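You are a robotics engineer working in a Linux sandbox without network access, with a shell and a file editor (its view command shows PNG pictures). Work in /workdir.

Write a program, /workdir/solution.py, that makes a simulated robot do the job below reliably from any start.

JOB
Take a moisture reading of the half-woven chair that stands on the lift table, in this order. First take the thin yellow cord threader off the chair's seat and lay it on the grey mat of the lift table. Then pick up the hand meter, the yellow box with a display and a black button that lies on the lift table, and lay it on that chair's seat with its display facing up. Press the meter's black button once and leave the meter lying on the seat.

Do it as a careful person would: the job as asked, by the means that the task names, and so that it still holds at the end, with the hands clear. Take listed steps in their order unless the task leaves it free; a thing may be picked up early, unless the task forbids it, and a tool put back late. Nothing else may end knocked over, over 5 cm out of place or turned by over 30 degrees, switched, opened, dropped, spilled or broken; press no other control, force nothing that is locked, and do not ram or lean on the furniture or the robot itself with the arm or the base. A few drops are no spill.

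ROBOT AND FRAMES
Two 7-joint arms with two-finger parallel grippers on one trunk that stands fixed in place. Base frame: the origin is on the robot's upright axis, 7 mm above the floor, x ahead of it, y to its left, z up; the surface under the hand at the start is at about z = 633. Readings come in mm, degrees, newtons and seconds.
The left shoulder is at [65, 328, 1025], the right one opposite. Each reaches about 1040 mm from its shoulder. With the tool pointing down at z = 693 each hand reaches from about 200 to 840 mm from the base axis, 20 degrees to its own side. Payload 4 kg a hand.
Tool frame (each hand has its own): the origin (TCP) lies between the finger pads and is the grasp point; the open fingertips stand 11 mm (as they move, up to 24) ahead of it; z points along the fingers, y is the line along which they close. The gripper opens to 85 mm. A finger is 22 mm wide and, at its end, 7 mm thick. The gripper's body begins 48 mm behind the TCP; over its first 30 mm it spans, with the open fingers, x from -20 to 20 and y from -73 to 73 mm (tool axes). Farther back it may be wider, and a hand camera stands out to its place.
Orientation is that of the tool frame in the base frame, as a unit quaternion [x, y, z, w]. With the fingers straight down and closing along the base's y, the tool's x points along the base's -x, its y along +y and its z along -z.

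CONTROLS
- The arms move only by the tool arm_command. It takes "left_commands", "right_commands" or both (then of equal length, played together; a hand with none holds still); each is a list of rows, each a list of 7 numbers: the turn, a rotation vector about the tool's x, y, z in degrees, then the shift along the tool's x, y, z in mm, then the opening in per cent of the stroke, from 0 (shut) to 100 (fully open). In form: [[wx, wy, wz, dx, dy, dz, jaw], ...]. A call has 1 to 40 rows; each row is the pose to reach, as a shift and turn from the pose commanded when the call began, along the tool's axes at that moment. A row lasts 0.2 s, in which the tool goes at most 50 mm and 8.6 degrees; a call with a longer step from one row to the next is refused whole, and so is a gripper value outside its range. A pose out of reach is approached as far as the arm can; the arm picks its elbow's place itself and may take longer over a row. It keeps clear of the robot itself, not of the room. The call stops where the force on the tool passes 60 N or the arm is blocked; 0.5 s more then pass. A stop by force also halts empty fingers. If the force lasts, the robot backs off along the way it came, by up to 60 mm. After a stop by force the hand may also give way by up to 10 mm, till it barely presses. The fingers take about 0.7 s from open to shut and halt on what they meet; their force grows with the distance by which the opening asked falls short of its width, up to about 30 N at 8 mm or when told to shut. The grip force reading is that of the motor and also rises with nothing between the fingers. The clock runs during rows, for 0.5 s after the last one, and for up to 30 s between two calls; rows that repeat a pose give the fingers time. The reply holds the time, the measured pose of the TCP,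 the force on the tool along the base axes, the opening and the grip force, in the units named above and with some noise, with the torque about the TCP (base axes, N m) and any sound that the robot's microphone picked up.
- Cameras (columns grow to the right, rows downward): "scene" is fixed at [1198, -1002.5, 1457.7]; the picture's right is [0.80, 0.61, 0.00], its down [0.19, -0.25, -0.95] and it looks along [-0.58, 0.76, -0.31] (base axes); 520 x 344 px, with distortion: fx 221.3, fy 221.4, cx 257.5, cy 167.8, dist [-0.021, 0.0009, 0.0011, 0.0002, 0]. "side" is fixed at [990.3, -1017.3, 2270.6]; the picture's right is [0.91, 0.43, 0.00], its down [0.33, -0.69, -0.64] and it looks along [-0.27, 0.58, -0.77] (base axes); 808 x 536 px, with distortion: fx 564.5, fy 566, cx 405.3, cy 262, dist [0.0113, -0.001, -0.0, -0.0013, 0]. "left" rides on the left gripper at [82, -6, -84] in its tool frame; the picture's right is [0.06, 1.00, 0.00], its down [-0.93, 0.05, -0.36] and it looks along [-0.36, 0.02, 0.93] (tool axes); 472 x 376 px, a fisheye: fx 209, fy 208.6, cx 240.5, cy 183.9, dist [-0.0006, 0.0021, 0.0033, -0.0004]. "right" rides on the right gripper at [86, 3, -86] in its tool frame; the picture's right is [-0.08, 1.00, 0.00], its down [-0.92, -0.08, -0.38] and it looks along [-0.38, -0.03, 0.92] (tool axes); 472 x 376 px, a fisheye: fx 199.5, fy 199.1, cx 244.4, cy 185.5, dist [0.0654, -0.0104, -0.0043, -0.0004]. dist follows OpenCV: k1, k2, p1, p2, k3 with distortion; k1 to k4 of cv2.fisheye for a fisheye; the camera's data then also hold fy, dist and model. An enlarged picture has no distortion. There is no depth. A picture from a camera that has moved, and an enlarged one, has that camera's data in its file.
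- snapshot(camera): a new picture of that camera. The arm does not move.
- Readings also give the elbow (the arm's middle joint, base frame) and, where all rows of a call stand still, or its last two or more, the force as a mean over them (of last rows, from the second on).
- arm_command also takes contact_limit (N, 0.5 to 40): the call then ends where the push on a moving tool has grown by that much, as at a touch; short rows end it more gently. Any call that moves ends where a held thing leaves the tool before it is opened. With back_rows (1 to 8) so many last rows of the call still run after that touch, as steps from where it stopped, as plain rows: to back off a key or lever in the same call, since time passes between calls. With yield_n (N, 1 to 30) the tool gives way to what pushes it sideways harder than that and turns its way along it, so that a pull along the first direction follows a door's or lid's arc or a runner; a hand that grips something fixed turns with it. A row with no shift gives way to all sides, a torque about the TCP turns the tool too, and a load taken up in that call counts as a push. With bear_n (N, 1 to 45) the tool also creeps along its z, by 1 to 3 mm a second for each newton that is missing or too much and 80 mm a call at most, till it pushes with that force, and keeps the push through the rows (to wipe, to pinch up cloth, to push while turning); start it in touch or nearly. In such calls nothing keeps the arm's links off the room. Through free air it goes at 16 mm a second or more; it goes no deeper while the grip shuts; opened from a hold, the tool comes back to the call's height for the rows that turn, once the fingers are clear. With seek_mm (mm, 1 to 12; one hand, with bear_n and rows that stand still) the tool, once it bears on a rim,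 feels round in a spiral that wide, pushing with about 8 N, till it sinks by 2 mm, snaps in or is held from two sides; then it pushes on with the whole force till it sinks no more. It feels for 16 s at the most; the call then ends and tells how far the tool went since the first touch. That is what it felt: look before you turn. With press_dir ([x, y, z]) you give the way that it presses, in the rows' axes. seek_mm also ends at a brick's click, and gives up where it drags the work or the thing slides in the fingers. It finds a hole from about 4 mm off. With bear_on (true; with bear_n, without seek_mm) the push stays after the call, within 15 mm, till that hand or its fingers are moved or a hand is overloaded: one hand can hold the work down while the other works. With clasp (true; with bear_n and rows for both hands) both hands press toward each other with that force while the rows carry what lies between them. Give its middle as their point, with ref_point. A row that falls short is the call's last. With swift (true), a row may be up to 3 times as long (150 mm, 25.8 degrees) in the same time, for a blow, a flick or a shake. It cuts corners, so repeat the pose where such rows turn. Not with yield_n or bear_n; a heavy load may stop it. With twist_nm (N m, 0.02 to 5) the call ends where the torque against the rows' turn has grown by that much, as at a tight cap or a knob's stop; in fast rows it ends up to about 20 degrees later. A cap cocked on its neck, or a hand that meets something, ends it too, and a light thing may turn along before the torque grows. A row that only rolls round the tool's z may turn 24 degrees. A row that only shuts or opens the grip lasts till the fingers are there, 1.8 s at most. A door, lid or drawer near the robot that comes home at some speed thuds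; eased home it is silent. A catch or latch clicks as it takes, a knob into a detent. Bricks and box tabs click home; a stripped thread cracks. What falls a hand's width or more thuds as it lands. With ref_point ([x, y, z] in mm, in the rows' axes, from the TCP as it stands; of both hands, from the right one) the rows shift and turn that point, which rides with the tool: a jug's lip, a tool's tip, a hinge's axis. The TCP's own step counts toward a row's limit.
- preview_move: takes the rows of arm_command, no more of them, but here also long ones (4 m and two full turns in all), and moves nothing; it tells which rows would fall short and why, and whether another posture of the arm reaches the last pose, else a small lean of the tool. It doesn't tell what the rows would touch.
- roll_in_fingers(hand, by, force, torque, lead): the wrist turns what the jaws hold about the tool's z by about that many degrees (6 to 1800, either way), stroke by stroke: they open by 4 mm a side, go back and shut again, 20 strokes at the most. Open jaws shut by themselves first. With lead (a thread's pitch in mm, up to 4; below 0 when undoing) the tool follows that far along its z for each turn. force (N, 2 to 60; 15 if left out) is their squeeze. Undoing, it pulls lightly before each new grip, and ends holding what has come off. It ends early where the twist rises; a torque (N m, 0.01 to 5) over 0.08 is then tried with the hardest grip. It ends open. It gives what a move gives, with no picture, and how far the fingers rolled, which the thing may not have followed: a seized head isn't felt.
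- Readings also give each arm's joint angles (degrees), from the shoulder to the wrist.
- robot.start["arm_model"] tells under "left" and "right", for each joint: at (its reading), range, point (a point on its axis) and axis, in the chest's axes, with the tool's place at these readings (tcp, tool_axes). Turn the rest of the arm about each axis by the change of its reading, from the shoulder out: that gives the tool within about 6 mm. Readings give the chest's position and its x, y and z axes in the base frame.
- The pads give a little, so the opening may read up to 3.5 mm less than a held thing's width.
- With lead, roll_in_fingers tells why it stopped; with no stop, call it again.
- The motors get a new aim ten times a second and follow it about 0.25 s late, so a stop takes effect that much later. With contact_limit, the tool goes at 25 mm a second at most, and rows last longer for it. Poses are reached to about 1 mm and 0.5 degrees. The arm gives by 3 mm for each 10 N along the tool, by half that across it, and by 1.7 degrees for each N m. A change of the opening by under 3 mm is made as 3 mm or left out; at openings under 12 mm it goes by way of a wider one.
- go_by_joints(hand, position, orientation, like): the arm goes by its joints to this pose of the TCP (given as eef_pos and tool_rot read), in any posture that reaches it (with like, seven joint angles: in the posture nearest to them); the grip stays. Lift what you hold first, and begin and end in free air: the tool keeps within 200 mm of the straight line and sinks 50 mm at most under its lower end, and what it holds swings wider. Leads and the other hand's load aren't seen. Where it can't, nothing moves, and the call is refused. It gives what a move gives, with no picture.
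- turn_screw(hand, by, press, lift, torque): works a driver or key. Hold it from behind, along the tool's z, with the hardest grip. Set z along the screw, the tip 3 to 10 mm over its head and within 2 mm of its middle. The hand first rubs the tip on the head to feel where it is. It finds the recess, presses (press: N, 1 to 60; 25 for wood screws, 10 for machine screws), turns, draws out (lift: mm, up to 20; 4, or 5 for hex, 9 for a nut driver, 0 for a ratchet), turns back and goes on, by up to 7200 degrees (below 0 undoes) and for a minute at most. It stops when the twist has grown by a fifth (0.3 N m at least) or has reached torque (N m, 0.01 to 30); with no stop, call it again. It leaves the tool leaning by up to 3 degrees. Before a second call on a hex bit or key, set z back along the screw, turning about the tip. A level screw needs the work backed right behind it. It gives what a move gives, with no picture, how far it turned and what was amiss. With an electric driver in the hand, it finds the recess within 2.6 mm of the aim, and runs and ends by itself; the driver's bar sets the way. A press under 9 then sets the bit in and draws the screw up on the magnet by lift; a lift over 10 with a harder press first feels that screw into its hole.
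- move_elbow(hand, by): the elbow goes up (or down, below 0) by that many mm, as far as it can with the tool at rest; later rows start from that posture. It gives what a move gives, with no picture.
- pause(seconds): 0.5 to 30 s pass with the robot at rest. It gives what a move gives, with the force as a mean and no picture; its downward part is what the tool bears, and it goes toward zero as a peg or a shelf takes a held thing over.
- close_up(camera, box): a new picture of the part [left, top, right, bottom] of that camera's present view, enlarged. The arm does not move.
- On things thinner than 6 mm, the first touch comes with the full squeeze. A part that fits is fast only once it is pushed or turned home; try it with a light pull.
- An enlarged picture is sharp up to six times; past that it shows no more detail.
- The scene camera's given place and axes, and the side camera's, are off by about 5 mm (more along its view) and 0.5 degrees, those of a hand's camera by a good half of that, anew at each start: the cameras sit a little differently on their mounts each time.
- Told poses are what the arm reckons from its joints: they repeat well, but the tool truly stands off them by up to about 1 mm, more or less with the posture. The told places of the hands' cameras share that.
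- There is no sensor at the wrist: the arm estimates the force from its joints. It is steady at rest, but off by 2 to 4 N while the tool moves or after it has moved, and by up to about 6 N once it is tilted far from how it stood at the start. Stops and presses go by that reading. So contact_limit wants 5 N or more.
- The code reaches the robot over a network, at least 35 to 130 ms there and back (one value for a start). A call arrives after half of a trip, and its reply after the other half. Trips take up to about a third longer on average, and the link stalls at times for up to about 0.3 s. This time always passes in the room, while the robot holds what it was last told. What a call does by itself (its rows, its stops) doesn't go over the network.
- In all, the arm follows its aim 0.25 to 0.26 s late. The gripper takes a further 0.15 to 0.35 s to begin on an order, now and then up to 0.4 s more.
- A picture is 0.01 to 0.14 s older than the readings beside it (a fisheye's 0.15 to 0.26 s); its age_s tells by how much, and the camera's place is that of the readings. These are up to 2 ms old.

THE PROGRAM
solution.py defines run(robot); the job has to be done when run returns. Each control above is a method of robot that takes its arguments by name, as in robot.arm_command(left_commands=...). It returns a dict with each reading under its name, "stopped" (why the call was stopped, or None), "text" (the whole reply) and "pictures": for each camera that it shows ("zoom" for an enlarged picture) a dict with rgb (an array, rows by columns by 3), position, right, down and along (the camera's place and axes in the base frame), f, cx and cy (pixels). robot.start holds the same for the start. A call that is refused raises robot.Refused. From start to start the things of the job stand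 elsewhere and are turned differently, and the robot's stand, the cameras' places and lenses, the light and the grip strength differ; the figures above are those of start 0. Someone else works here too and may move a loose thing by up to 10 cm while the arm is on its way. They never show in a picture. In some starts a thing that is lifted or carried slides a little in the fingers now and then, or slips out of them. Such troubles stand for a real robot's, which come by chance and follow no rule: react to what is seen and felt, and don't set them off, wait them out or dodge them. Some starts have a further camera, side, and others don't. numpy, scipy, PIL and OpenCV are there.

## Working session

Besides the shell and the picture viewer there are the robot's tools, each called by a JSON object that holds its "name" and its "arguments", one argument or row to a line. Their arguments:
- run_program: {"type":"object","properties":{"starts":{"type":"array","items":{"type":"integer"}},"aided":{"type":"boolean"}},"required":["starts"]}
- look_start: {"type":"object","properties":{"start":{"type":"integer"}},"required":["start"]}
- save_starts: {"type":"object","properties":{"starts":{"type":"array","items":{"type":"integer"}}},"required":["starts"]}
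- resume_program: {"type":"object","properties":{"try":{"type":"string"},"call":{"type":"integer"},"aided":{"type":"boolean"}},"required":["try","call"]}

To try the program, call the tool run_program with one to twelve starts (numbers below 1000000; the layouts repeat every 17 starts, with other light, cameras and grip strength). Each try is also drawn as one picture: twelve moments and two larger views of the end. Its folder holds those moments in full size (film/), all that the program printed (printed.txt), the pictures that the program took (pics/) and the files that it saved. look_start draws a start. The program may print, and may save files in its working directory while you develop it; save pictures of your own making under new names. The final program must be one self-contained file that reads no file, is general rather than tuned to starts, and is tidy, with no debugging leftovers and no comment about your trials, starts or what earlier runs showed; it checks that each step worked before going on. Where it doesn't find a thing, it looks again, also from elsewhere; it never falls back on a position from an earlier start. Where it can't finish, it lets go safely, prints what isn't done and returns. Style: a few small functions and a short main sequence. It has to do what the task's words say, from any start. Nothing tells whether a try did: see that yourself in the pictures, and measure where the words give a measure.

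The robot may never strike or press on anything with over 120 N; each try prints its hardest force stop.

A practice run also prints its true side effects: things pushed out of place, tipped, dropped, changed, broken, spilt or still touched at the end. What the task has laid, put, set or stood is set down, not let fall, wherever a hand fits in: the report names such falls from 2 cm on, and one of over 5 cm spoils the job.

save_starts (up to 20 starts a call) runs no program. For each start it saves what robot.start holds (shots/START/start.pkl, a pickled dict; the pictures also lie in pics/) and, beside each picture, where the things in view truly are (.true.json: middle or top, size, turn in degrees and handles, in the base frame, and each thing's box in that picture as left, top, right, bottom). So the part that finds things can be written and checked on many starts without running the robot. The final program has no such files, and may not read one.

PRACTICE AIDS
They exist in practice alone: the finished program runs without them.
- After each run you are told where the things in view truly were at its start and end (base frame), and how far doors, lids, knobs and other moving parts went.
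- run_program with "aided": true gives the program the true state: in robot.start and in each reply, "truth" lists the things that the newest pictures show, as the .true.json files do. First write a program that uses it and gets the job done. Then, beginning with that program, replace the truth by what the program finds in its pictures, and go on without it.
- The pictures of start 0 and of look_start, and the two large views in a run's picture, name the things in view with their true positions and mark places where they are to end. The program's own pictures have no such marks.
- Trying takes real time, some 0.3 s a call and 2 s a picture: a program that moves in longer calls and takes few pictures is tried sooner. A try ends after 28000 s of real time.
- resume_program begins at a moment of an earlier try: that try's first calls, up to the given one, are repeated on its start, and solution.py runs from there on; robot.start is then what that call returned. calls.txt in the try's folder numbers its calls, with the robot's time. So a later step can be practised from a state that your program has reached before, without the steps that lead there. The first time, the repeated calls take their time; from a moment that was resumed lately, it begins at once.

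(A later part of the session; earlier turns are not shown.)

View /workdir/tmp/m.png

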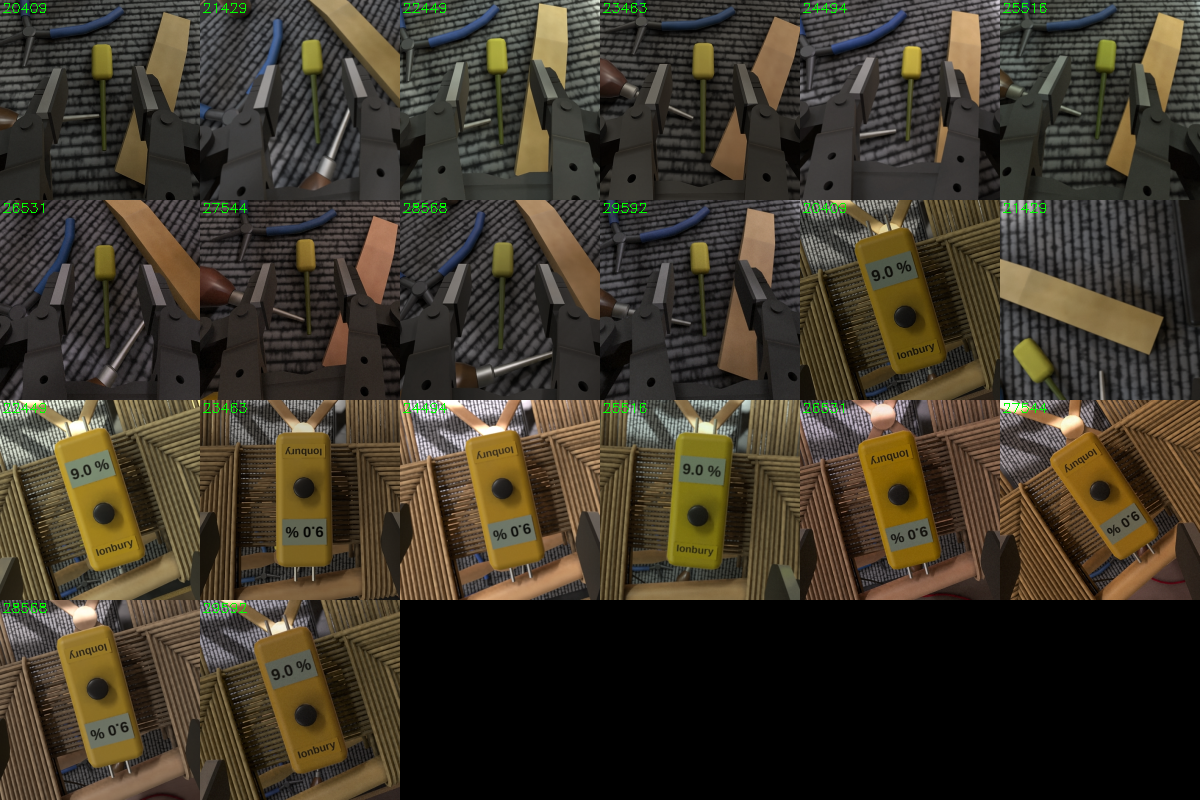

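```bash
cd /workdir; ls runs | tail -15; grep -B12 -A6 "left the tool" runs/028_start21429/log.txt | cut -c1-260
```

```text
027_start208
027_start215
027_start304
027_start315
027_start8163
028_start20409
028_start21429
028_start22449
028_start23463
028_start24494
028_start25516
028_start26531
028_start27544
028_start28568
028_start29592
   fit meter view [ 365.7  121.4   13.  -101.9] 1.00 [66 53 27] err 
   fit meter zoom [ 365.3  123.7   13.  -101.3] 0.99 [83 81 74] err 
59 t=85.3 cpu=0.8 go_by p=[339.3  35.7 441. ] z=[-11. -14. -98.] gap=78.1 F=[-2.8 -1.5 -0.3] q=[113 -40  99  74  30  96 105] 3.0 
62 t=88.1 cpu=0.4 go_by p=[366.8 129.8 111.7] z=[ -7. -34. -94.] gap=78.1 F=[-1.8  4.1  2.5] q=[123 -76 116  67  49  85 128] 3.0 
   fit meter zoom [ 363.2  126.7   13.  -101.4] 1.01 [82 69 70] err 
65 t=89.8 cpu=0.2 arm_c p=[361.7 119.1  59.7] z=[ -6. -33. -94.] gap=78.1 F=[-0.1  1.5  0.4] q=[123 -79 119  70  52  79 126]  
   fit meter zoom [ 363.7  128.7   13.  -101.6] 1.02 [80 74 66] err 
68 t=93.7 cpu=0.2 arm_c p=[361.4 119.4  30. ] z=[ -7. -33. -94.] gap=78.1 F=[-1.6  1.8  1.7] q=[123 -82 119  69  54  77 127]  
69 t=95.7 cpu=0.0 arm_c p=[361.8 119.5  30.3] z=[ -7. -34. -94.] gap=50.1 F=[-1.7  5.1  1.9] q=[123 -82 119  69  54  77 127]  
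70 t=96.9 cpu=0.0 arm_c p=[361.8 119.1  57.8] z=[ -7. -34. -94.] gap=50.1 F=[ 0.5  1.6 -1.1] q=[123 -80 118  70  52  79 126]  
71 t=98.2 cpu=0.0 arm_c p=[366.6 130.2 113.3] z=[ -6. -34. -94.] gap=50.1 F=[-2.7  1.8 -3. ] q=[123 -76 116  67  49  85 128]  
   fit meter zoom [ 372.4  137.    96.  -100.9] 0.99 [71 68 70] err 
74 t=102.1 cpu=0.8 go_by p=[334.  103.  342.4] z=[-11. -27. -96.] gap=22.4 F=[-2.3  2.9 -0.1] q=[121 -62  95  64  46 103  91] 1.0 heard: click, thud | stopped (right hand): the held thing left the tool; the commanded pose is now the measured one
lay_meter_on_seat: stopped (right hand): the held thing left the tool; the commanded pose is now the measured one
75 t=103.1 cpu=0.0 pause p=[334.  103.  342.3] z=[-11. -27. -96.] gap=0.0 F=[-2.3  2.8 -0.2] q=[121 -62  95  64  46 103  91]  
76 t=105.1 cpu=0.0 arm_c p=[334.  103.  342.3] z=[-11. -27. -96.] gap=78.1 F=[-2.5  2.7 -0.2] q=[121 -62  95  64  46 103  91]  
   fit meter view [351.9 121.6  13.  105.8] 1.05 [44  1  4] err 
   fit meter zoom [351.3 123.7  13.  105.4] 1.06 [47  2  3] err 
79 t=108.2 cpu=0.9 go_by p=[322.8  61.2 445.5] z=[ -4. -14. -99.] gap=78.1 F=[-1.8 -0.4  0.9] q=[122 -48  93  65  42 107  77] 3.0 
80 t=110.4 cpu=0.0 go_by p=[238.   15.7 521.9] z=[  5.  16. -99.] gap=78.1 F=[-0.5  0.9 -0.5] q=[135 -36  92  66  49 108  47] 0.0 
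```

```bash
cd /workdir/dev; cat parts/a_head.py parts/c_arm.py parts/d_job.py
```

```text
"""Takes a moisture reading of the half-woven chair on the lift table.

Places are in mm in the chair's frame, which is found anew by the cameras: the origin lies
on the mat under the chair, x points to the table's end with the tools, y to the backrest
and z up. Poses are 4 x 4 matrices; most functions also take whole stacks of them.
"""
from collections import namedtuple
from contextlib import contextmanager, suppress
from itertools import chain

import cv2
import numpy as np
from numpy.linalg import inv, norm
from scipy.spatial.transform import Rotation

RNG = np.random.default_rng(0)


def both_sides(rods):
    return np.vstack([rods, np.multiply(rods, [-1, 1, 1, -1, 1, 1, 1])])


# Rods are (one end, other end, radius); balls are (middle, radius).
BARE_WOOD = both_sides([
    (225, -194, 30, 226, -194, 350, 16), (178, 132, 30, 178, 132, 400, 15.5),  # legs
    (180, 144, 520, 184, 186, 730, 15), (221, -170, 301, 181, 105, 300, 8.5),  # post, rung
    (200, -172, 160, 25, -31, 158, 10.5), (150, 108, 160, 25, 11, 159, 10.5),  # cross
    (5, -194, 421, 55, -194, 421, 12), (5, 131, 428, 55, 131, 428, 13),  # seat rails
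    (206, -62, 437, 192, 45, 437, 12), (160, 180, 712, 10, 200, 716, 36),  # side rail, crest
    (160, 153, 547, 85, 165, 547, 12), (75, 166, 547, 10, 169, 547, 12)])  # back rail
FURNITURE = np.vstack([both_sides([
    (226, -194, 0, 226, -194, 428, 25), (178, 132, 0, 178, 132, 460, 18),
    (178, 132, 460, 186, 195, 770, 20), (224, -190, 300, 180, 130, 300, 16),
    (226, -194, 160, -178, 132, 160, 13), (220, -190, 434, 182, 130, 434, 20),
    (226, -194, 421, 0, -194, 421, 19), (178, 131, 428, 0, 131, 428, 19),
    (160, -175, 410, 140, 110, 410, 30), (100, -175, 410, 90, 110, 410, 30),
    (30, -175, 410, 30, 110, 410, 30), (178, 150, 547, 0, 170, 547, 14),
    (182, 165, 600, 0, 180, 600, 14), (182, 172, 650, 0, 188, 650, 14),
    (185, 180, 700, 0, 196, 700, 14), (185, 188, 740, 0, 205, 760, 16)]),
    (437, -78, 15, 235, -121, 299, 3),  # tie cord
    (235, 255, 15, 390, 245, 15, 22), (235, 330, 20, 400, 320, 20, 28),  # stapler
    (920, -150, 190, 920, -900, 190, 80)])  # workbench
TRUNK = np.array([(110, -420, 712, 110, 420, 712, 42), (0, -420, 690, 0, 420, 690, 70),
                  (-50, 0, 700, -50, 0, 1600, 45), (0, -50, 1580, 0, 50, 1580, 90)])
HAND = np.array([(0, 45, -62, 27), (0, -45, -62, 27), (0, 0, -110, 41), (0, 0, -160, 39),
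                 (0, 0, -210, 40), (0, 0, -260, 48), (84, 0, -98, 21), (-32, 0, -100, 24),
                 (55, 26, -153, 24), (55, -26, -153, 24)])
FINGERS = np.array([(0, 45, -12, 25), (0, -45, -12, 25), (0, 0, 5, 22)])

# A level is (height, lowest x and y, highest x and y).
SEAT = (440, (-250, -220), (250, 170))
TABLE = (0, (-60, -255), (455, 350))
MAT = (0, (130, -230), (400, 235))
MAT_FRONT = (0, (190, -205), (380, 25))
WOVEN_BAND = (110, -11, 438.6)
# A lookout is (place to look at, distance).
LOOKOUTS = np.array([(20, 20, 440, 300), (300, 0, 0, 540), (-100, 0, 440, 300),
                     (330, 170, 0, 320), (300, -130, 0, 320), (130, -20, 0, 330)])

# A thing's x runs along it and its y is gripped. Patches make up its look from above:
# (x, z, half length, half width, half height, weight), negative for a spot in the yellow.
Thing = namedtuple('Thing', 'name width height opening areas patches balls')
THREADER = Thing('cord threader', 22, 14, 62, (200, 2800),
                 np.array([(0, 0, 20, 11, 3, 1), (50, 0, 30, 2.5, 0, 1)]),  # handle, shank
                 np.array([(0, 0, 0, 20), (30, 0, 0, 12), (70, 0, 0, 12)]))
METER = Thing('meter', 50, 26, 78, (1200, 14000),
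              np.array([(0, 0, 59, 24.5, 8, 3), (30, 13, 11, 19, 0, -1),  # box, display
                        (-10.5, 18, 8, 8, 4, -1)]),  # button
              np.array([(-38, 0, 0, 28), (0, 0, 0, 28), (42, 0, 0, 28)]))
BUTTON = (-10.5, 0, 23)


class Trouble(Exception):
    """A step did not work."""


# ---------------------------------------------------------------- geometry

def unit(vectors):
    return vectors / (norm(vectors, axis=-1, keepdims=True) + 1e-9)


def heading(vectors):
    return np.degrees(np.arctan2(vectors[..., 1], vectors[..., 0]))


def grid(*ranges):
    return np.stack(np.meshgrid(*ranges), -1).reshape(-1, len(ranges)).astype(float)


def shift(x=0, y=0, z=0):
    at = np.stack(np.broadcast_arrays(x, y, z), -1)
    pose = np.tile(np.eye(4), at.shape[:-1] + (1, 1))
    pose[..., :3, 3] = at
    return pose


def above(poses, height=28):
    return shift(z=height) @ poses


def turn(axis, degrees):
    i, j = {'x': (1, 2), 'y': (2, 0), 'z': (0, 1)}[axis]
    pose, angle = shift(np.zeros_like(degrees)), np.radians(degrees)
    pose[..., i, i] = pose[..., j, j] = np.cos(angle)
    pose[..., j, i], pose[..., i, j] = np.sin(angle), -np.sin(angle)
    return pose


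def posed(values):
    """The pose of x, y, z, yaw and, where given, pitch and roll."""
    pose = shift(*values.T[:3])
    for axis, degrees in zip('zyx', values.T[3:]):
        pose = pose @ turn(axis, degrees)
    return pose


def rotated(pose, vectors):
    return vectors @ np.swapaxes(pose[..., :3, :3], -1, -2)


def moved(pose, points):
    return rotated(pose, np.atleast_2d(points)) + pose[..., None, :3, 3]


def rod_distance(points, rods):
    flat, rods = np.float32(points).reshape(-1, 3), np.float32(rods)
    end, span = rods[:, :3], rods[:, 3:6] - rods[:, :3]
    along, length = flat @ span.T - (end * span).sum(1), (span ** 2).sum(1)
    share = np.clip(along / length, 0, 1)
    square = ((flat ** 2).sum(1)[:, None] - 2 * flat @ end.T + (end ** 2).sum(1)
              + share * (share * length - 2 * along))
    return (np.sqrt(np.abs(square)) - rods[:, 6]).min(1).reshape(points.shape[:-1])


def depth_inside(level, points):
    return np.minimum(points[..., :2] - level[1], level[2] - points[..., :2]).min(-1)


def improve(score, pool, spread, rounds, keep=12, brood=120):
    """Breeds the best rows of the pool, ever more finely; gives the best and its score."""
    marks = score(pool)
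    for scale in np.geomspace(1, 0.06, rounds):
        best = np.argsort(-marks)[:keep]
        pool, marks = pool[best], marks[best]
        a, b, c = pool[RNG.integers(len(pool), size=(3, brood))]
        young = a + (b - c) * RNG.random((brood, 1)) + RNG.normal(size=a.shape) * spread * scale
        pool, marks = np.vstack([pool, young]), np.r_[marks, score(young)]
    return pool[marks.argmax()], marks.max()



# ---------------------------------------------------------------- the arm

def links(start, side, chair, joints):
    """For rows of joint angles: the joints' places, their axes and the tool's pose."""
    model = start['arm_model'][side]
    chest, tool = shift(*start['chest position']), shift(*model['tcp'])
    chest[:3, :3] = np.transpose(start['chest axes'])
    tool[:3, :3] = np.transpose(model['tool_axes'])
    link = np.tile(inv(chair) @ chest, (len(joints), 1, 1))
    places, axes = [], []
    for point, axis, angle in zip(model['point'], unit(np.array(model['axis'])),
                                  np.radians(joints - model['at']).T[..., None, None]):
        places.append(moved(link, point)[:, 0])
        axes.append(rotated(link, axis))
        twist = np.zeros((4, 4))
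        twist[:3] = np.c_[np.cross(np.eye(3), axis), np.cross(point, axis)]
        link = link @ (np.eye(4) + np.sin(angle) * twist + (1 - np.cos(angle)) * (twist @ twist))
    return np.stack(places, 1), np.stack(axes, 1), link @ tool


class Arm:
    """The working arm: its readings, its plain moves and its camera."""

    def __init__(self, robot, side, chair):
        self.robot, self.side, self.chair = robot, side, chair
        self.reply, self.opening = robot.start, 85
        self.load, self.grip = None, None  # the thing taken, and the tool's pose in its frame
        self.low, self.high = np.transpose(robot.start['arm_model'][side]['range'])
        self.low[[3, 5]] = 0  # elbow and wrist stay bent one way

    def read(self, name):
        return np.array(self.reply[f'{self.side}_{name}'])

    def tool(self):
        pose = shift(*self.read('eef_pos'))
        pose[:3, :3] = Rotation.from_quat(self.read('tool_rot')).as_matrix()
        return inv(self.chair) @ pose

    def height_over(self, pose):
        return (self.tool() - pose)[2, 3]

    def links(self, joints):
        return links(self.robot.start, self.side, self.chair, joints)

    def holds(self):
        return self.load is not None and self.read('finger_gap') > 2

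    def heard_click(self):
        return 'click' in self.reply['text']

    def call(self, control, **arguments):
        try:
            return getattr(self.robot, control)(**arguments)
        except self.robot.Refused as refusal:
            raise Trouble(f'{control} was refused: {refusal}') from refusal

    def command(self, steps, **options):
        rows = np.c_[steps, np.full(len(steps), self.opening / 0.85)].round(3).tolist()
        self.reply = self.call('arm_command', **{f'{self.side}_commands': rows}, **options)

    def settle(self):
        self.reply = self.call('pause', seconds=0.5)

    def jaws(self, opening):
        if opening != self.opening:
            self.opening, self.load = min(opening, 85), None
            self.command(np.zeros((2, 6)))

    def glide(self, goal, speed=100, **options):
        """Goes straight toward the goal; gives how far from it the tool has ended."""
        step = inv(self.tool()) @ goal
        spin = Rotation.from_matrix(step[:3, :3]).as_rotvec(degrees=True)
        count = min(40, 1 + int(max(norm(spin) / 6, norm(step[:3, 3]) / (0.2 * speed))))
        self.command(np.linspace(0, np.r_[spin, step[:3, 3]], count + 1)[1:], **options)
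        return norm((self.tool() - goal)[:3, 3])

    def line(self, goal):
        if self.glide(goal, 70) > 8 or self.reply['stopped']:
            raise Trouble(self.reply['stopped'] or 'the hand fell short of its goal')

    def sink(self, goal, force=6):
        """Goes slowly toward the goal; tells whether it met something on the way."""
        self.glide(goal, 10, contact_limit=force)
        return bool(self.reply['stopped'])

    def swing(self, joints):
        now = self.read('joint angles')
        pieces = 1 + int((np.abs(joints - now) / [45, 45, 45, 45, 60, 45, 100]).max())
        for posture in np.linspace(now, joints, pieces + 1)[1:]:
            pose = self.chair @ self.links(posture[None])[2][0]
            quaternion = Rotation.from_matrix(pose[:3, :3]).as_quat()
            self.reply = self.call('go_by_joints', hand=self.side, position=pose[:3, 3].tolist(),
                                   orientation=quaternion.tolist(), like=posture.tolist())
            if self.reply['stopped']:
                raise Trouble(self.reply['stopped'])

    def snapshot(self):
        return in_frame(self.call('snapshot', camera=self.side)['pictures'][self.side], self.chair)

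    def close_up(self, view, place, radius):
        """Enlarges the part of the present view that shows a ball round the place."""
        rim = project(view, place + radius * unit(grid(*[(-1, 0, 1)] * 3)))
        low, high = np.clip([rim.min(0), rim.max(0)], 0, view['rgb'].shape[1::-1]).astype(int)
        reply = self.call('close_up', camera=self.side, box=[*low.tolist(), *high.tolist()])
        return in_frame(reply['pictures']['zoom'], self.chair)


# ---------------------------------------------------------------- planning

def solve(arm, goals, joints, rounds):
    """Inverse kinematics from the given angles; tells which of the goals were reached."""
    for _ in range(rounds):
        places, axes, tool = arm.links(joints)
        error = np.c_[(goals - tool)[:, :3, 3] / 300,
                      np.cross(tool[:, :3, :3], goals[:, :3, :3], axis=1).sum(2) / 2]
        slope = np.dstack([np.cross(axes, tool[:, None, :3, 3] - places) / 300, axes])
        step = slope @ np.linalg.solve(np.swapaxes(slope, 1, 2) @ slope + 0.002 * np.eye(6),
                                       error[..., None])
        step = np.degrees(step[..., 0] / np.maximum(1, 2 * np.abs(step).max(1)))
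        joints = np.clip(joints + step, arm.low + 4, arm.high - 4)
    aligned = np.abs(goals - tool)[:, :3, :3].max((1, 2)) < 0.1
    return joints, aligned & (norm(error, axis=1) < 0.005)


def obstacles(arm):
    """Rods for the furniture, the robot's trunk and its resting arm."""
    start, other = arm.robot.start, {'left': 'right', 'right': 'left'}[arm.side]
    places, _, tool = links(start, other, arm.chair, np.array([start[f'{other}_joint angles']]))
    resting = np.vstack([places[0, [1, 3, 5]], tool[0, :3, 3]])
    trunk = moved(inv(arm.chair), TRUNK[:, :6].reshape(-1, 3)).reshape(-1, 6)
    return np.vstack([FURNITURE, np.c_[trunk, TRUNK[:, 6]],
                      np.c_[resting[:-1], resting[1:], (70, 70, 100)]])


def clearance(arm, joints, balls=HAND):
    """The least gap between the arm, with these balls on its tool, and all around it."""
    places, _, tool = arm.links(joints)
    limbs = [np.linspace(places[:, k], places[:, k + 2], 6, axis=1)[:, 1:] for k in (1, 3)]
    points = np.hstack([*limbs, moved(tool, balls[:, :3])])
    radii = np.r_[70, 70, 70, 75, 90, 75, 65, 60, 60, 65, balls[:, 3]]
    return (np.minimum(rod_distance(points, obstacles(arm)), points[..., 2] - 25) - radii).min(1)


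def postures(arm, stations):
    """For each list of poses, to be passed in a row: angles for its first, and their strain."""
    fits = (rod_distance(moved(stations, HAND[:, :3]), FURNITURE) > HAND[:, 3]).all((1, 2))
    tries = np.clip(3000 // (1 + fits.sum()), 7, 60)
    goals, strain = np.repeat(stations, tries, 0), np.repeat(np.where(fits, 0, np.inf), tries)
    now = arm.read('joint angles')
    joints = now + RNG.normal(size=(len(goals), 7)) * [40, 25, 50, 15, 60, 40, 110]
    for goal, rounds in zip(np.swapaxes(goals, 0, 1)[::-1], (30, 12, 12)):
        live = np.isfinite(strain)
        if live.any():
            angles, reached = solve(arm, goal[live], joints[live], rounds)
            joints[live], room = angles, clearance(arm, angles)
            slack = np.minimum(angles - arm.low - [0, 0, 0, 15, 0, 0, 0], arm.high - angles)
            cost = np.maximum(0, 25 - room) / 5 + np.maximum(0, 18 - slack).sum(1) / 8
            strain[live] = np.where(reached & (room > 0), np.maximum(strain[live], cost), np.inf)
    strain += norm((joints - now) * [1, 1, 1, 1, 1, 1, 0.4], axis=1) / 90
    best = strain.reshape(-1, tries).argmin(1) + tries * np.arange(len(stations))
    return joints[best], strain[best]


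def route(arm, goal):
    """Postures to pass so that arm and load keep clear, with the hand over the table."""
    now, balls = arm.read('joint angles'), np.vstack([HAND, FINGERS])
    if arm.holds():
        load = arm.load.balls
        balls = np.vstack([balls, np.c_[moved(inv(arm.grip), load[:, :3]), load[:, 3]]])

    def corners(vias):
        inner = np.clip(vias.reshape(-1, 2, 7), arm.low + 3, arm.high - 3)
< truncated lines 325-337 >
...is=2).sum(1)
        legs = norm(np.diff(corners(vias), axis=1), axis=2)
        risk = (risk.reshape(len(vias), 3, -1).mean(2) * legs).sum(1)
        return -risk / 150 - length / 10 - norm(legs, axis=1)

    direct = np.linspace(now, goal, 4)[1:3].reshape(1, 14)
    at_ends = clearance(arm, np.array([now, goal]), balls).min() - 3
    if (clearance(arm, steps(direct, 50), balls).min() > min(45, at_ends)
            and np.abs(goal - now)[:6].max() < 35):
        return [goal]
    for spread in (12, 25, 45):
        vias, _ = improve(score, direct, spread, 16, keep=8, brood=60)
        if clearance(arm, steps(vias, 50), balls).min() > min(15, at_ends):
            return list(corners(vias)[0, 1:])
    return []


def travel(arm, goal):
    """Takes the arm to a posture; tells whether there was a way."""
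    way = route(arm, goal)
    for posture in way:
        arm.swing(posture)
    return bool(way)


def reach(arm, stations, costs=0):
    """Takes the arm to the first pose of the handiest list of poses; gives that list's index."""
    joints, strain = postures(arm, stations)
    total = strain + costs
    for index in np.argsort(total)[:min(5, np.isfinite(total).sum())]:
        if travel(arm, joints[index]):
            return index
    raise Trouble('the arm has no clear way there')


def approach(tools):
    """For poses of the tool at work: where it waits, where it sinks from, and they."""
    return np.stack([above(tools, 40) @ shift(z=-45), above(tools), tools], -3)


@contextmanager
def visit(arm, tools, costs):
    """Brings the hand near the handiest pose, gives its index, and afterwards draws back."""
    index = reach(arm, approach(tools), costs)
    wait, hover, _ = approach(tools[index])
    try:
        yield index
    finally:
        if arm.height_over(hover) < -3:
            arm.glide(above(arm.tool(), -arm.height_over(hover)), 50)
        arm.glide(wait)
        if arm.load and arm.reply['stopped']:  # a slip has ended the move early
            arm.glide(wait)


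def look_at(arm, lookout):
    """Takes a picture of a place, from any side where nothing is in the way."""
    *place, distance = lookout
    yaw, tilt, roll = RNG.uniform((0, 0, 0), (360, 45, 360), (200, 3)).T
    cameras = (shift(*place) @ turn('z', yaw) @ turn('y', 180 + tilt) @ turn('z', roll)
               @ shift(z=-distance))
    sight = np.linspace(cameras[:, :3, 3], place, 20, axis=1)[:, :-4]
    hidden = np.maximum(0, 35 - rod_distance(sight, FURNITURE).min(1))
    tools = cameras @ turn('y', 12) @ shift(-84, 0, 85)
    reach(arm, tools[:, None], tilt / 20 + hidden / 10)
    return arm.snapshot()


# ---------------------------------------------------------------- looking

def inspect(arm, thing, guess, view):
    """Fits the thing in an enlarged picture; gives its pose and how plainly it shows, 0 to 1."""
    picture = arm.close_up(view, moved(guess, thing.balls[1, :3])[0], 85)
    end_for_end = shift(RNG.choice(thing.patches[:, 0], (2, 700)).sum(0)) @ turn('z', 180)
    poses = guess @ np.vstack([shift(np.zeros(300)), end_for_end])
    rows = np.c_[poses[:, :3, 3], heading(poses[:, :3, 0]), np.ones(len(poses))]
    row, plain = fit_thing(picture, thing, RNG.normal(rows, [5, 5, 0, 7, 0.03]))
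    return posed(row[:4]), (plain[0] + plain[1:].max()) / 2


def confirm(arm, thing, guess):
    pose, plain = inspect(arm, thing, guess, arm.snapshot())
    if plain < 0.43 or norm(moved(pose - guess, thing.balls[:, :3]), axis=1).max() > 18:
        raise Trouble(f'the {thing.name} is no longer where it was')
    return pose


def spot(arm, thing, view, places=()):
    """Seeks the thing in the view, and then in enlarged pictures of the places given."""
    for picture in chain([view], (arm.close_up(view, place, 130) for place in places)):
        for level in (SEAT, TABLE):
            pool = guesses(picture, thing, level)
            if len(pool):
                guess = posed(fit_thing(picture, thing, pool)[0][:4])
                pose, plain = inspect(arm, thing, guess, view)
                if plain > 0.53:
                    return pose
    raise Trouble(f'the {thing.name} is not in this view')


def search(arm, thing):
    """Looks for the thing from where the hand is, then from one lookout after another."""
    arm.jaws(thing.opening)
    with suppress(Trouble):
        return spot(arm, thing, arm.snapshot())
    for lookout in sorted(LOOKOUTS, key=lambda lookout: abs(lookout[2] - arm.tool()[2, 3])):
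        around = lookout[:3] + grid((-100, 100), (100, -100), [0])
        with suppress(Trouble):
            return spot(arm, thing, look_at(arm, lookout), around)
    raise Trouble(f'the {thing.name} is not to be seen')


def locate(arm, thing, expected):
    with suppress(Trouble):
        return confirm(arm, thing, expected)
    return search(arm, thing)


def survey_mat(arm):
    return clutter_map(arm.close_up(look_at(arm, LOOKOUTS[1]), (280, 0, 0), 240))


def glance(robot, rise):
    """New pictures of all cameras, taken with both hands raised for a moment."""
    rows = np.linspace((0, 0, 0, 0, 0, 0, 100), (0, 0, 0, 0, 0, -rise, 100), 8)
    robot.arm_command(left_commands=rows.tolist(), right_commands=rows.tolist())
    pictures = [robot.snapshot(camera=name)['pictures'][name] for name in robot.start['pictures']]
    rows[:, 5] *= -1
    robot.arm_command(left_commands=rows.tolist(), right_commands=rows.tolist())
    return pictures


# ---------------------------------------------------------------- handling

def grip_poses(yaw, pitch, tips):
    """Tool poses in a thing's frame, with the fingertips' lowest edge at the height given."""
    angle = np.radians(pitch)
    lowest = 11 * np.abs(np.sin(angle)) + 5 * np.cos(angle)
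    return shift(z=tips + lowest) @ turn('z', yaw) @ turn('y', 180 + pitch) @ shift(z=-18)


def prods(place):
    """Tool poses that put the edge of the shut fingertips on a place, and their costs."""
    yaw, pitch = grid(range(0, 360, 15), (10, 20, 30)).T
    return shift(*place) @ turn('z', yaw) @ turn('y', 180 + pitch) @ shift(11, 0, -24), pitch / 20


def close_in(arm, thing, pose, grip):
    """Brings the hand just over the thing, looking before and after; gives the thing's pose."""
    pose = confirm(arm, thing, pose)
    arm.line(above(pose @ grip))
    return confirm(arm, thing, pose)


def straddle(arm, thing, tool):
    """Lowers the open fingers round the thing, as far as what it lies on allows."""
    for opening, leeway in ((thing.opening, 11), (thing.opening + 16, 22)):
        arm.jaws(opening)
        touched, height = arm.sink(tool), arm.height_over(tool)
        if touched:  # the fingers grow longer as they shut
            arm.line(arm.tool() @ shift(z=(thing.width - opening) / 12))
        if height < leeway:
            return
    raise Trouble(f'the fingers met something beside the {thing.name}')


def pick(arm, thing, pose, grips, costs):
    """Takes the thing with the handiest grip, and sees how it sits in the fingers."""
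    if pose[2, 3] < SEAT[0] / 2:
        fingertips = grid((-8, 0, 8), np.multiply((-1, 1), arm.opening / 2 + 6), [18])
        costs = costs + 10 * survey_mat(arm)(moved(pose @ grips, fingertips)).mean(1)
    with visit(arm, pose @ grips, costs) as index:
        pose = close_in(arm, thing, pose, grips[index])
        straddle(arm, thing, pose @ grips[index])
        arm.jaws(0)
        arm.load, arm.grip = thing, inv(pose) @ arm.tool()
        arm.glide(above(arm.tool()), 50)
        if arm.reply['stopped'] or arm.read('finger_gap') < thing.width / 2:
            arm.jaws(thing.opening)
    if not arm.holds():
        raise Trouble(f'the {thing.name} has not stayed in the fingers')
    squaring = turn('z', 0.7 * (heading(arm.grip[:3, 1]) % 180 - 90))
    held, _ = inspect(arm, thing, arm.tool() @ inv(arm.grip) @ squaring, arm.snapshot())
    arm.grip = inv(held) @ arm.tool()


def lay(arm, places, costs):
    """Sets what the hand holds down on the handiest place; gives where it is then seen."""
    thing = arm.load
    flat = turn('x', -np.degrees(np.arctan(arm.grip[2, 1] / arm.grip[1, 1])))
    tools = places @ flat @ arm.grip
    with visit(arm, tools, costs) as index:
        if not arm.holds():
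            raise Trouble(f'the {thing.name} has slipped out of the fingers')
        arm.line(above(tools[index]))
        touched = arm.sink(above(tools[index], -15))
        if arm.holds() and arm.height_over(tools[index]) > 6:  # it may stand on one end only
            touched = arm.sink(above(tools[index], -15), force=20)
        if not touched:
            raise Trouble(f'the hand felt no support under the {thing.name}')
        arm.jaws(thing.width + 20)
    return locate(arm, thing, places[index])


def push(arm, tool):
    """Presses the button ever harder, till it clicks or the fingers have got past it."""
    arm.jaws(0)
    arm.line(above(tool, 20))
    arm.sink(above(tool, 4))
    for force in (14, 22, 32, 42):
        if not arm.heard_click() and arm.height_over(tool) > -9:
            arm.command(np.zeros((6, 6)), bear_n=force, press_dir=(-tool[2, :3]).tolist())
    if not arm.heard_click() and not -9 < arm.height_over(tool) < -4:
        raise Trouble('the button has neither clicked nor gone down')


def mat_places(arm, thing):
    """For each heading, the places on the mat that leave the thing most room, and their costs."""
    clutter = survey_mat(arm)
    x, y, _ = cells(MAT_FRONT, 5).reshape(-1, 3).T
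    places = shift(x, y, thing.height / 2)[:, None] @ turn('z', np.arange(0, 360, 10))
    body, room = thing.patches[0, 2:4], thing.width / 2 + 11
    footprint = np.vstack([grid(np.linspace(-1, 1, 6), (-1, 0, 1), [0]) * [*body, 0],
                           grid((-5, 10), (-room, room), [0]), grid(range(25, 86, 6), [0], [0])])
    *bulk, tip = np.moveaxis(moved(places, thing.balls[:, :3]), -2, 0)
    margin = np.minimum(depth_inside(MAT_FRONT, np.array(bulk)).min(0), depth_inside(MAT, tip))
    costs = 3 * np.array([clutter(moved(row, footprint)).sum(1) for row in places])
    costs += np.maximum(0, 15 - margin) / 3
    best = np.argsort(costs, 0)[:30:3], np.arange(36)
    return places[best].reshape(-1, 4, 4), costs[best].ravel()


def seat_places():
    """Places for the meter across the cords of the seat's woven band, and their costs."""
    end, askew = grid((0, 180), range(-20, 21, 10)).T
    return above(shift(*WOVEN_BAND), METER.height / 2) @ turn('z', end + askew), np.abs(askew) / 20


def take_threader(arm):
    pose = search(arm, THREADER)
    end, pitch, askew, lean = grid((0, 180), (-10, 0, 10, 20, 30, 40, 47, 52),
                                   (-44, -38, -28, -14, 0, 14, 28, 38, 44), (0, 8, 15)).T
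    facing = turn('z', heading(pose[:3, 0]))
    grips = inv(facing) @ turn('x', lean) @ facing @ shift(-5) @ grip_poses(end + askew, pitch, -15)
    slope = 7 if pose[2, 3] > SEAT[0] else 0
    costs = (askew / 14) ** 2 + ((lean - slope) / 4) ** 2 + (pitch / 30) ** 2
    pick(arm, THREADER, pose, grips, costs)


def take_meter(arm):
    """Takes the meter beside its button, with a grip that also serves for laying it down."""
    pose = search(arm, METER)
    end, pitch, along = grid((0, 180), range(-30, 41, 10), (-36, 15, 30)).T
    grips = shift(along) @ grip_poses(end, pitch, -8)
    places, costs = seat_places()
    strain = postures(arm, approach((places @ grips[:, None]).reshape(-1, 4, 4)))[1]
    costs = (strain.reshape(len(grips), -1) + costs).min(1)
    pick(arm, METER, pose, grips, costs + (pitch / 35) ** 2 + np.abs(along) / 8)


# ---------------------------------------------------------------- the job

def take_bearings(robot):
    """Finds the chair and picks the arm nearer to the work."""
    pictures = list(robot.start['pictures'].values())
    for rise, enough in ((0, 0.42), (60, 0.38), (120, 0.33)):
        pictures += glance(robot, rise) if rise else []
        row, fit = find_chair(pictures)
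        if fit > enough:
            chair = posed(row)
            return Arm(robot, 'left' if moved(chair, (200, 50, 0))[0, 1] > 0 else 'right', chair)
    raise Trouble('the chair is not to be seen')


def measure_chair(arm):
    """Places the chair more exactly: by closer looks, and its height by a touch."""
    pictures = [arm.robot.start['pictures'][arm.side],
                look_at(arm, LOOKOUTS[1]), look_at(arm, LOOKOUTS[0])]
    arm.chair = posed(refit_chair(pictures, np.r_[arm.chair[:3, 3], heading(arm.chair[:3, 0])]))
    arm.jaws(0)
    tools, costs = prods(WOVEN_BAND)
    with visit(arm, tools, costs) as index:
        arm.line(above(tools[index]))
        if not arm.sink(above(tools[index], -20)):
            raise Trouble('the seat is not where it was seen')
        arm.chair = above(arm.chair, arm.height_over(tools[index]))


def lay_threader_on_mat(arm):
    if not arm.holds():
        take_threader(arm)
    place = lay(arm, *mat_places(arm, THREADER))[:3, 3]
    if place[2] > SEAT[0] or depth_inside(MAT_FRONT, place) < 0:
        raise Trouble('the cord threader has not come to lie on the mat')


def on_seat(pose):
    return pose[2, 3] > SEAT[0] and depth_inside(SEAT, pose[:3, 3]) > 55


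def lay_meter_on_seat(arm):
    if not arm.holds():
        take_meter(arm)
    meter = lay(arm, *seat_places())
    if not on_seat(meter):
        raise Trouble('the meter has not come to lie on the seat')
    return meter


def keep_meter_on_seat(arm):
    """Gives the meter's pose; lays it back first if it has left the seat."""
    if not arm.holds():
        meter = search(arm, METER)
        if on_seat(meter):
            return meter
    return lay_meter_on_seat(arm)


def press_button(arm):
    meter = keep_meter_on_seat(arm)
    tools, costs = prods(BUTTON)
    with visit(arm, meter @ tools, costs) as index:
        push(arm, close_in(arm, METER, meter, tools[index]) @ tools[index])


def withdraw_hand(arm):
    """Sets down what the hand may still hold, and takes the arm back to where it began."""
    if arm.holds():
        lay(arm, *mat_places(arm, arm.load))
    if not travel(arm, np.array(arm.robot.start[f'{arm.side}_joint angles'])):
        raise Trouble('the arm has no clear way back')


def persist(step, arm):
    """Tries a step up to six times; tells whether it is done."""
    for _ in range(6):
        try:
            arm.settle()
            step(arm)
            return True
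        except Trouble as trouble:
            print(f'{step.__name__}: {trouble}')
    return False


def run(robot):
    try:
        arm = take_bearings(robot)
    except Trouble as trouble:
        print(f'Not done: the whole job, as {trouble}')
        return
    steps = [measure_chair, lay_threader_on_mat, lay_meter_on_seat, press_button,
             keep_meter_on_seat]
    while steps and persist(steps[0], arm):
        steps.pop(0)
    if not persist(withdraw_hand, arm):
        steps.append(withdraw_hand)
    if steps:
        print('Not done:', ', '.join(step.__name__.replace('_', ' ') for step in steps))
```

```bash
cd /workdir/dev; cat parts/b_see.py
```

```text
# ---------------------------------------------------------------- pictures

def camera_pose(picture):
    axes = [picture[key] for key in ('right', 'down', 'along', 'position')]
    return np.vstack([np.transpose(axes), (0, 0, 0, 1)])


def in_frame(picture, frame=np.eye(4)):
    return dict(picture, pose=inv(frame) @ camera_pose(picture))


def project(picture, points):
    pose = picture['pose']
    x, y, z = np.moveaxis((points - pose[:3, 3]) @ pose[:3, :3], -1, 0)
    off_axis = np.hypot(x, y) + 1e-9
    if picture.get('model') == 'fisheye':
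        radius, terms = np.arctan2(off_axis, np.maximum(z, 0)), picture['dist']
    else:
        radius, terms = off_axis / np.maximum(z, 1e-3), picture.get('dist', ())[:2]
    scale = radius * np.polyval([*terms[::-1], 1], np.minimum(radius, 1.8) ** 2) / off_axis
    return np.stack([picture['cx'] + picture['f'] * x * scale,
                     picture['cy'] + picture.get('fy', picture['f']) * y * scale], -1)


def sample(image, pixels):
    return cv2.remap(image, np.float32(pixels), None, cv2.INTER_LINEAR)


def cells(level, size):
    """The places of a level's cells, laid out like the pixels of a picture."""
    height, low, high = level
    x, y = np.meshgrid(*(np.arange(a, b, size) for a, b in zip(low, high)))
    return np.dstack([x, y, np.full(x.shape, height + 6.0)])


def edge_map(picture, blur_mm):
    """For each pixel: the direction of an edge (its angle doubled) and a warm tint."""
    light = cv2.GaussianBlur(np.log(np.float32(picture['rgb']) + 15), (0, 0), 0.8)
    dx, dy = cv2.Sobel(light, -1, 1, 0) / 8, cv2.Sobel(light, -1, 0, 1) / 8
    xx, yy, xy = (dx * dx).sum(2), (dy * dy).sum(2), (dx * dy).sum(2)
    warm = np.clip(4 * (light[..., 0] - light[..., 2]), 0, 1)
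    layers = np.dstack([(yy - xx) / (xx + yy + 0.01), -2 * xy / (xx + yy + 0.01), warm])
    distance = 600 if picture.get('model') == 'fisheye' else 1300
    return cv2.GaussianBlur(layers, (0, 0), max(0.5, blur_mm * picture['f'] / distance))


def chair_scorer(pictures, blur_mm):
    """Rates rows of x, y, z, yaw (base frame) by the edges along the chair's bare wood."""
    spans = BARE_WOOD[:, 3:6] - BARE_WOOD[:, :3]
    counts = 2 + np.int32(norm(spans, axis=1) / (15 + 3 * blur_mm))
    dots = np.vstack([np.linspace(rod[:3], rod[3:6], n) for rod, n in zip(BARE_WOOD, counts)])
    ways, radii = np.repeat(unit(spans), counts, 0), np.repeat(BARE_WOOD[:, 6:], counts, 0)
    maps = [(in_frame(picture), edge_map(picture, blur_mm)) for picture in pictures]

    def match(picture, edges, chairs):
        points, along = moved(chairs, dots), rotated(chairs, ways)
        across = unit(np.cross(points - picture['position'], along)) * radii
        middle = project(picture, points)
        side, ahead = (project(picture, points + way) - middle for way in (across, along))
        angle = 2 * np.arctan2(ahead[..., 1], ahead[..., 0])
        seen = sample(edges, middle + side) + sample(edges, middle - side)
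        aligned = seen[..., 0] * np.cos(angle) + seen[..., 1] * np.sin(angle)
        return (aligned * (0.3 + sample(edges, middle)[..., 2])).mean(1)

    return lambda pool: np.concatenate([
        np.mean([match(*pair, posed(part)) for pair in maps], 0)
        for part in np.array_split(pool, len(pool) // 1000 + 1)])


def find_chair(pictures):
    """Searches all the space before the robot; gives x, y, z, yaw and how well they fit."""
    pool = grid(range(300, 1150, 40), range(-800, 801, 40), [640], range(0, 360, 12))
    for blur_mm, keep, brood in ((20, 800, 12), (10, 200, 20), (6, 40, 40)):
        best = pool[np.argsort(-chair_scorer(pictures, blur_mm)(pool))[:keep]]
        scatter = RNG.normal(size=(keep * brood, 4)) * blur_mm * [0.7, 0.7, 0.4, 0.2]
        pool = np.vstack([best, np.repeat(best, brood, 0) + scatter])
    return improve(chair_scorer(pictures, 3), pool, [5, 5, 5, 1], 10)


def refit_chair(pictures, guess):
    for blur_mm in (6, 2):
        spread = np.multiply(blur_mm, [1.3, 1.3, 1.3, 0.2])
        guess, _ = improve(chair_scorer(pictures, blur_mm), guess[None], spread, 14)
    return guess


def yellow_map(picture, place):
    """For each pixel: how surely it shows a yellow thing; what is washed out may be one."""
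    def square(mm):
        pixels = int(mm * picture['f'] / norm(picture['pose'][:3, 3] - place))
        return np.ones((pixels | 1, pixels | 1))

    rgb = cv2.GaussianBlur(np.float32(picture['rgb']), (0, 0), 0.7)
    lime = np.log(rgb + 15) @ np.float32([-1.4, 2.4, -1])
    lime -= np.median(lime)
    share = lime / np.maximum(0.4, cv2.dilate(lime, square(26)))
    broad = cv2.morphologyEx(rgb[..., 1], cv2.MORPH_OPEN, square(8))
    glare = np.clip(6 * (broad / max(200, broad.max()) - 0.74), 0, 0.7)
    return np.clip(4 * share - 1.2, glare, 1)


def contrasts(picture, yellow, thing, pool):
    """For rows of x, y, z, yaw and size: how much yellower each patch is than its border."""
    poses, patches = posed(pool[:, :4]), thing.patches[:, None] * pool[:, 4, None, None, None]
    eye = moved(inv(poses), picture['pose'][:3, 3])[:, None]
    outline = patches[..., 2:4] + patches[..., 4:5] * np.abs(eye[..., :2] / eye[..., 2:])
    depth = np.linspace(0, 1, 160)[:, None]
    sides, quarters = np.abs(depth * 98.27 % 1 - [0, 1]), np.tile(grid((-1, 1), (-1, 1)), (40, 1))

    def share(halves):
        on_rims = np.minimum(halves, halves.sum(-1, keepdims=True) * sides) * quarters
        x, y = np.moveaxis(on_rims, -1, 0)
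        dots = np.stack(np.broadcast_arrays(patches[..., 0] + x, y, patches[..., 1]), -1)
        pixels = project(picture, moved(poses, dots.reshape(len(pool), -1, 3)))
        return sample(yellow, pixels).reshape(x.shape).mean(2)

    return share(outline * depth ** 0.3) - share(outline + 7 * depth)


def fit_thing(picture, thing, pool):
    """Improves rows of x, y, z, yaw and size; gives the best and how plain its patches are."""
    yellow, weights = yellow_map(picture, pool[:, :3].mean(0)), thing.patches[:, 5]

    def score(rows):
        odd_size = np.maximum(0, np.abs(rows[:, 4] - 1) - 0.1)
        return contrasts(picture, yellow, thing, rows) @ unit(weights) - 3 * odd_size

    best, _ = improve(score, pool, [4, 4, 0, 5, 0.03], 12)
    return best, contrasts(picture, yellow, thing, best[None])[0] * np.sign(weights)


def guesses(picture, thing, level):
    """Rows of x, y, z, yaw and size that lay the thing over the yellow blobs of a level."""
    places = cells(level, 2)
    yellow = sample(yellow_map(picture, places.mean((0, 1))), project(picture, places))
    _, blobs = cv2.connectedComponents(np.uint8(yellow > 0.71))
    pool = np.empty((0, 5))
    for label, area in enumerate(4 * np.bincount(blobs.ravel())):
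        if thing.areas[0] < area < thing.areas[1]:
            here, there = RNG.choice(places[blobs == label], (2, 1000))
            middles = here.mean(0) + (here - here.mean(0)) * RNG.random((1000, 1))
            middles[:, 2] = level[0] + thing.height / 2
            pool = np.vstack([pool, np.c_[middles, heading(there - here), np.ones(1000)]])
    return RNG.permutation(pool)[:8000]


def clutter_map(picture):
    """Gives a function that tells for places on the mat how much lies on and near them."""
    rgb = sample(np.float32(picture['rgb']), project(picture, cells(MAT, 1)))
    rgb = cv2.morphologyEx(cv2.GaussianBlur(rgb, (0, 0), 1), cv2.MORPH_CLOSE, np.ones((9, 9)))
    light = np.log(rgb + 10)
    grey = light.mean(2)
    tint = light - grey[..., None]
    contrast = grey - cv2.medianBlur(np.uint8(45 * grey), 81) / 45
    coloured = norm(tint - np.median(tint, (0, 1)), axis=2) > 0.15
    odd = np.uint8(coloured | (contrast > 0.23) | (contrast < -0.35))
    _, blobs = cv2.connectedComponents(cv2.dilate(odd, np.ones((5, 5))))
    taken = (blobs > 0) & (np.bincount(blobs.ravel())[blobs] > 400)
    clutter = cv2.GaussianBlur(np.float32(taken), (0, 0), 4.5)
    return lambda points: sample(clutter, points[..., :2] - MAT[1])
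```

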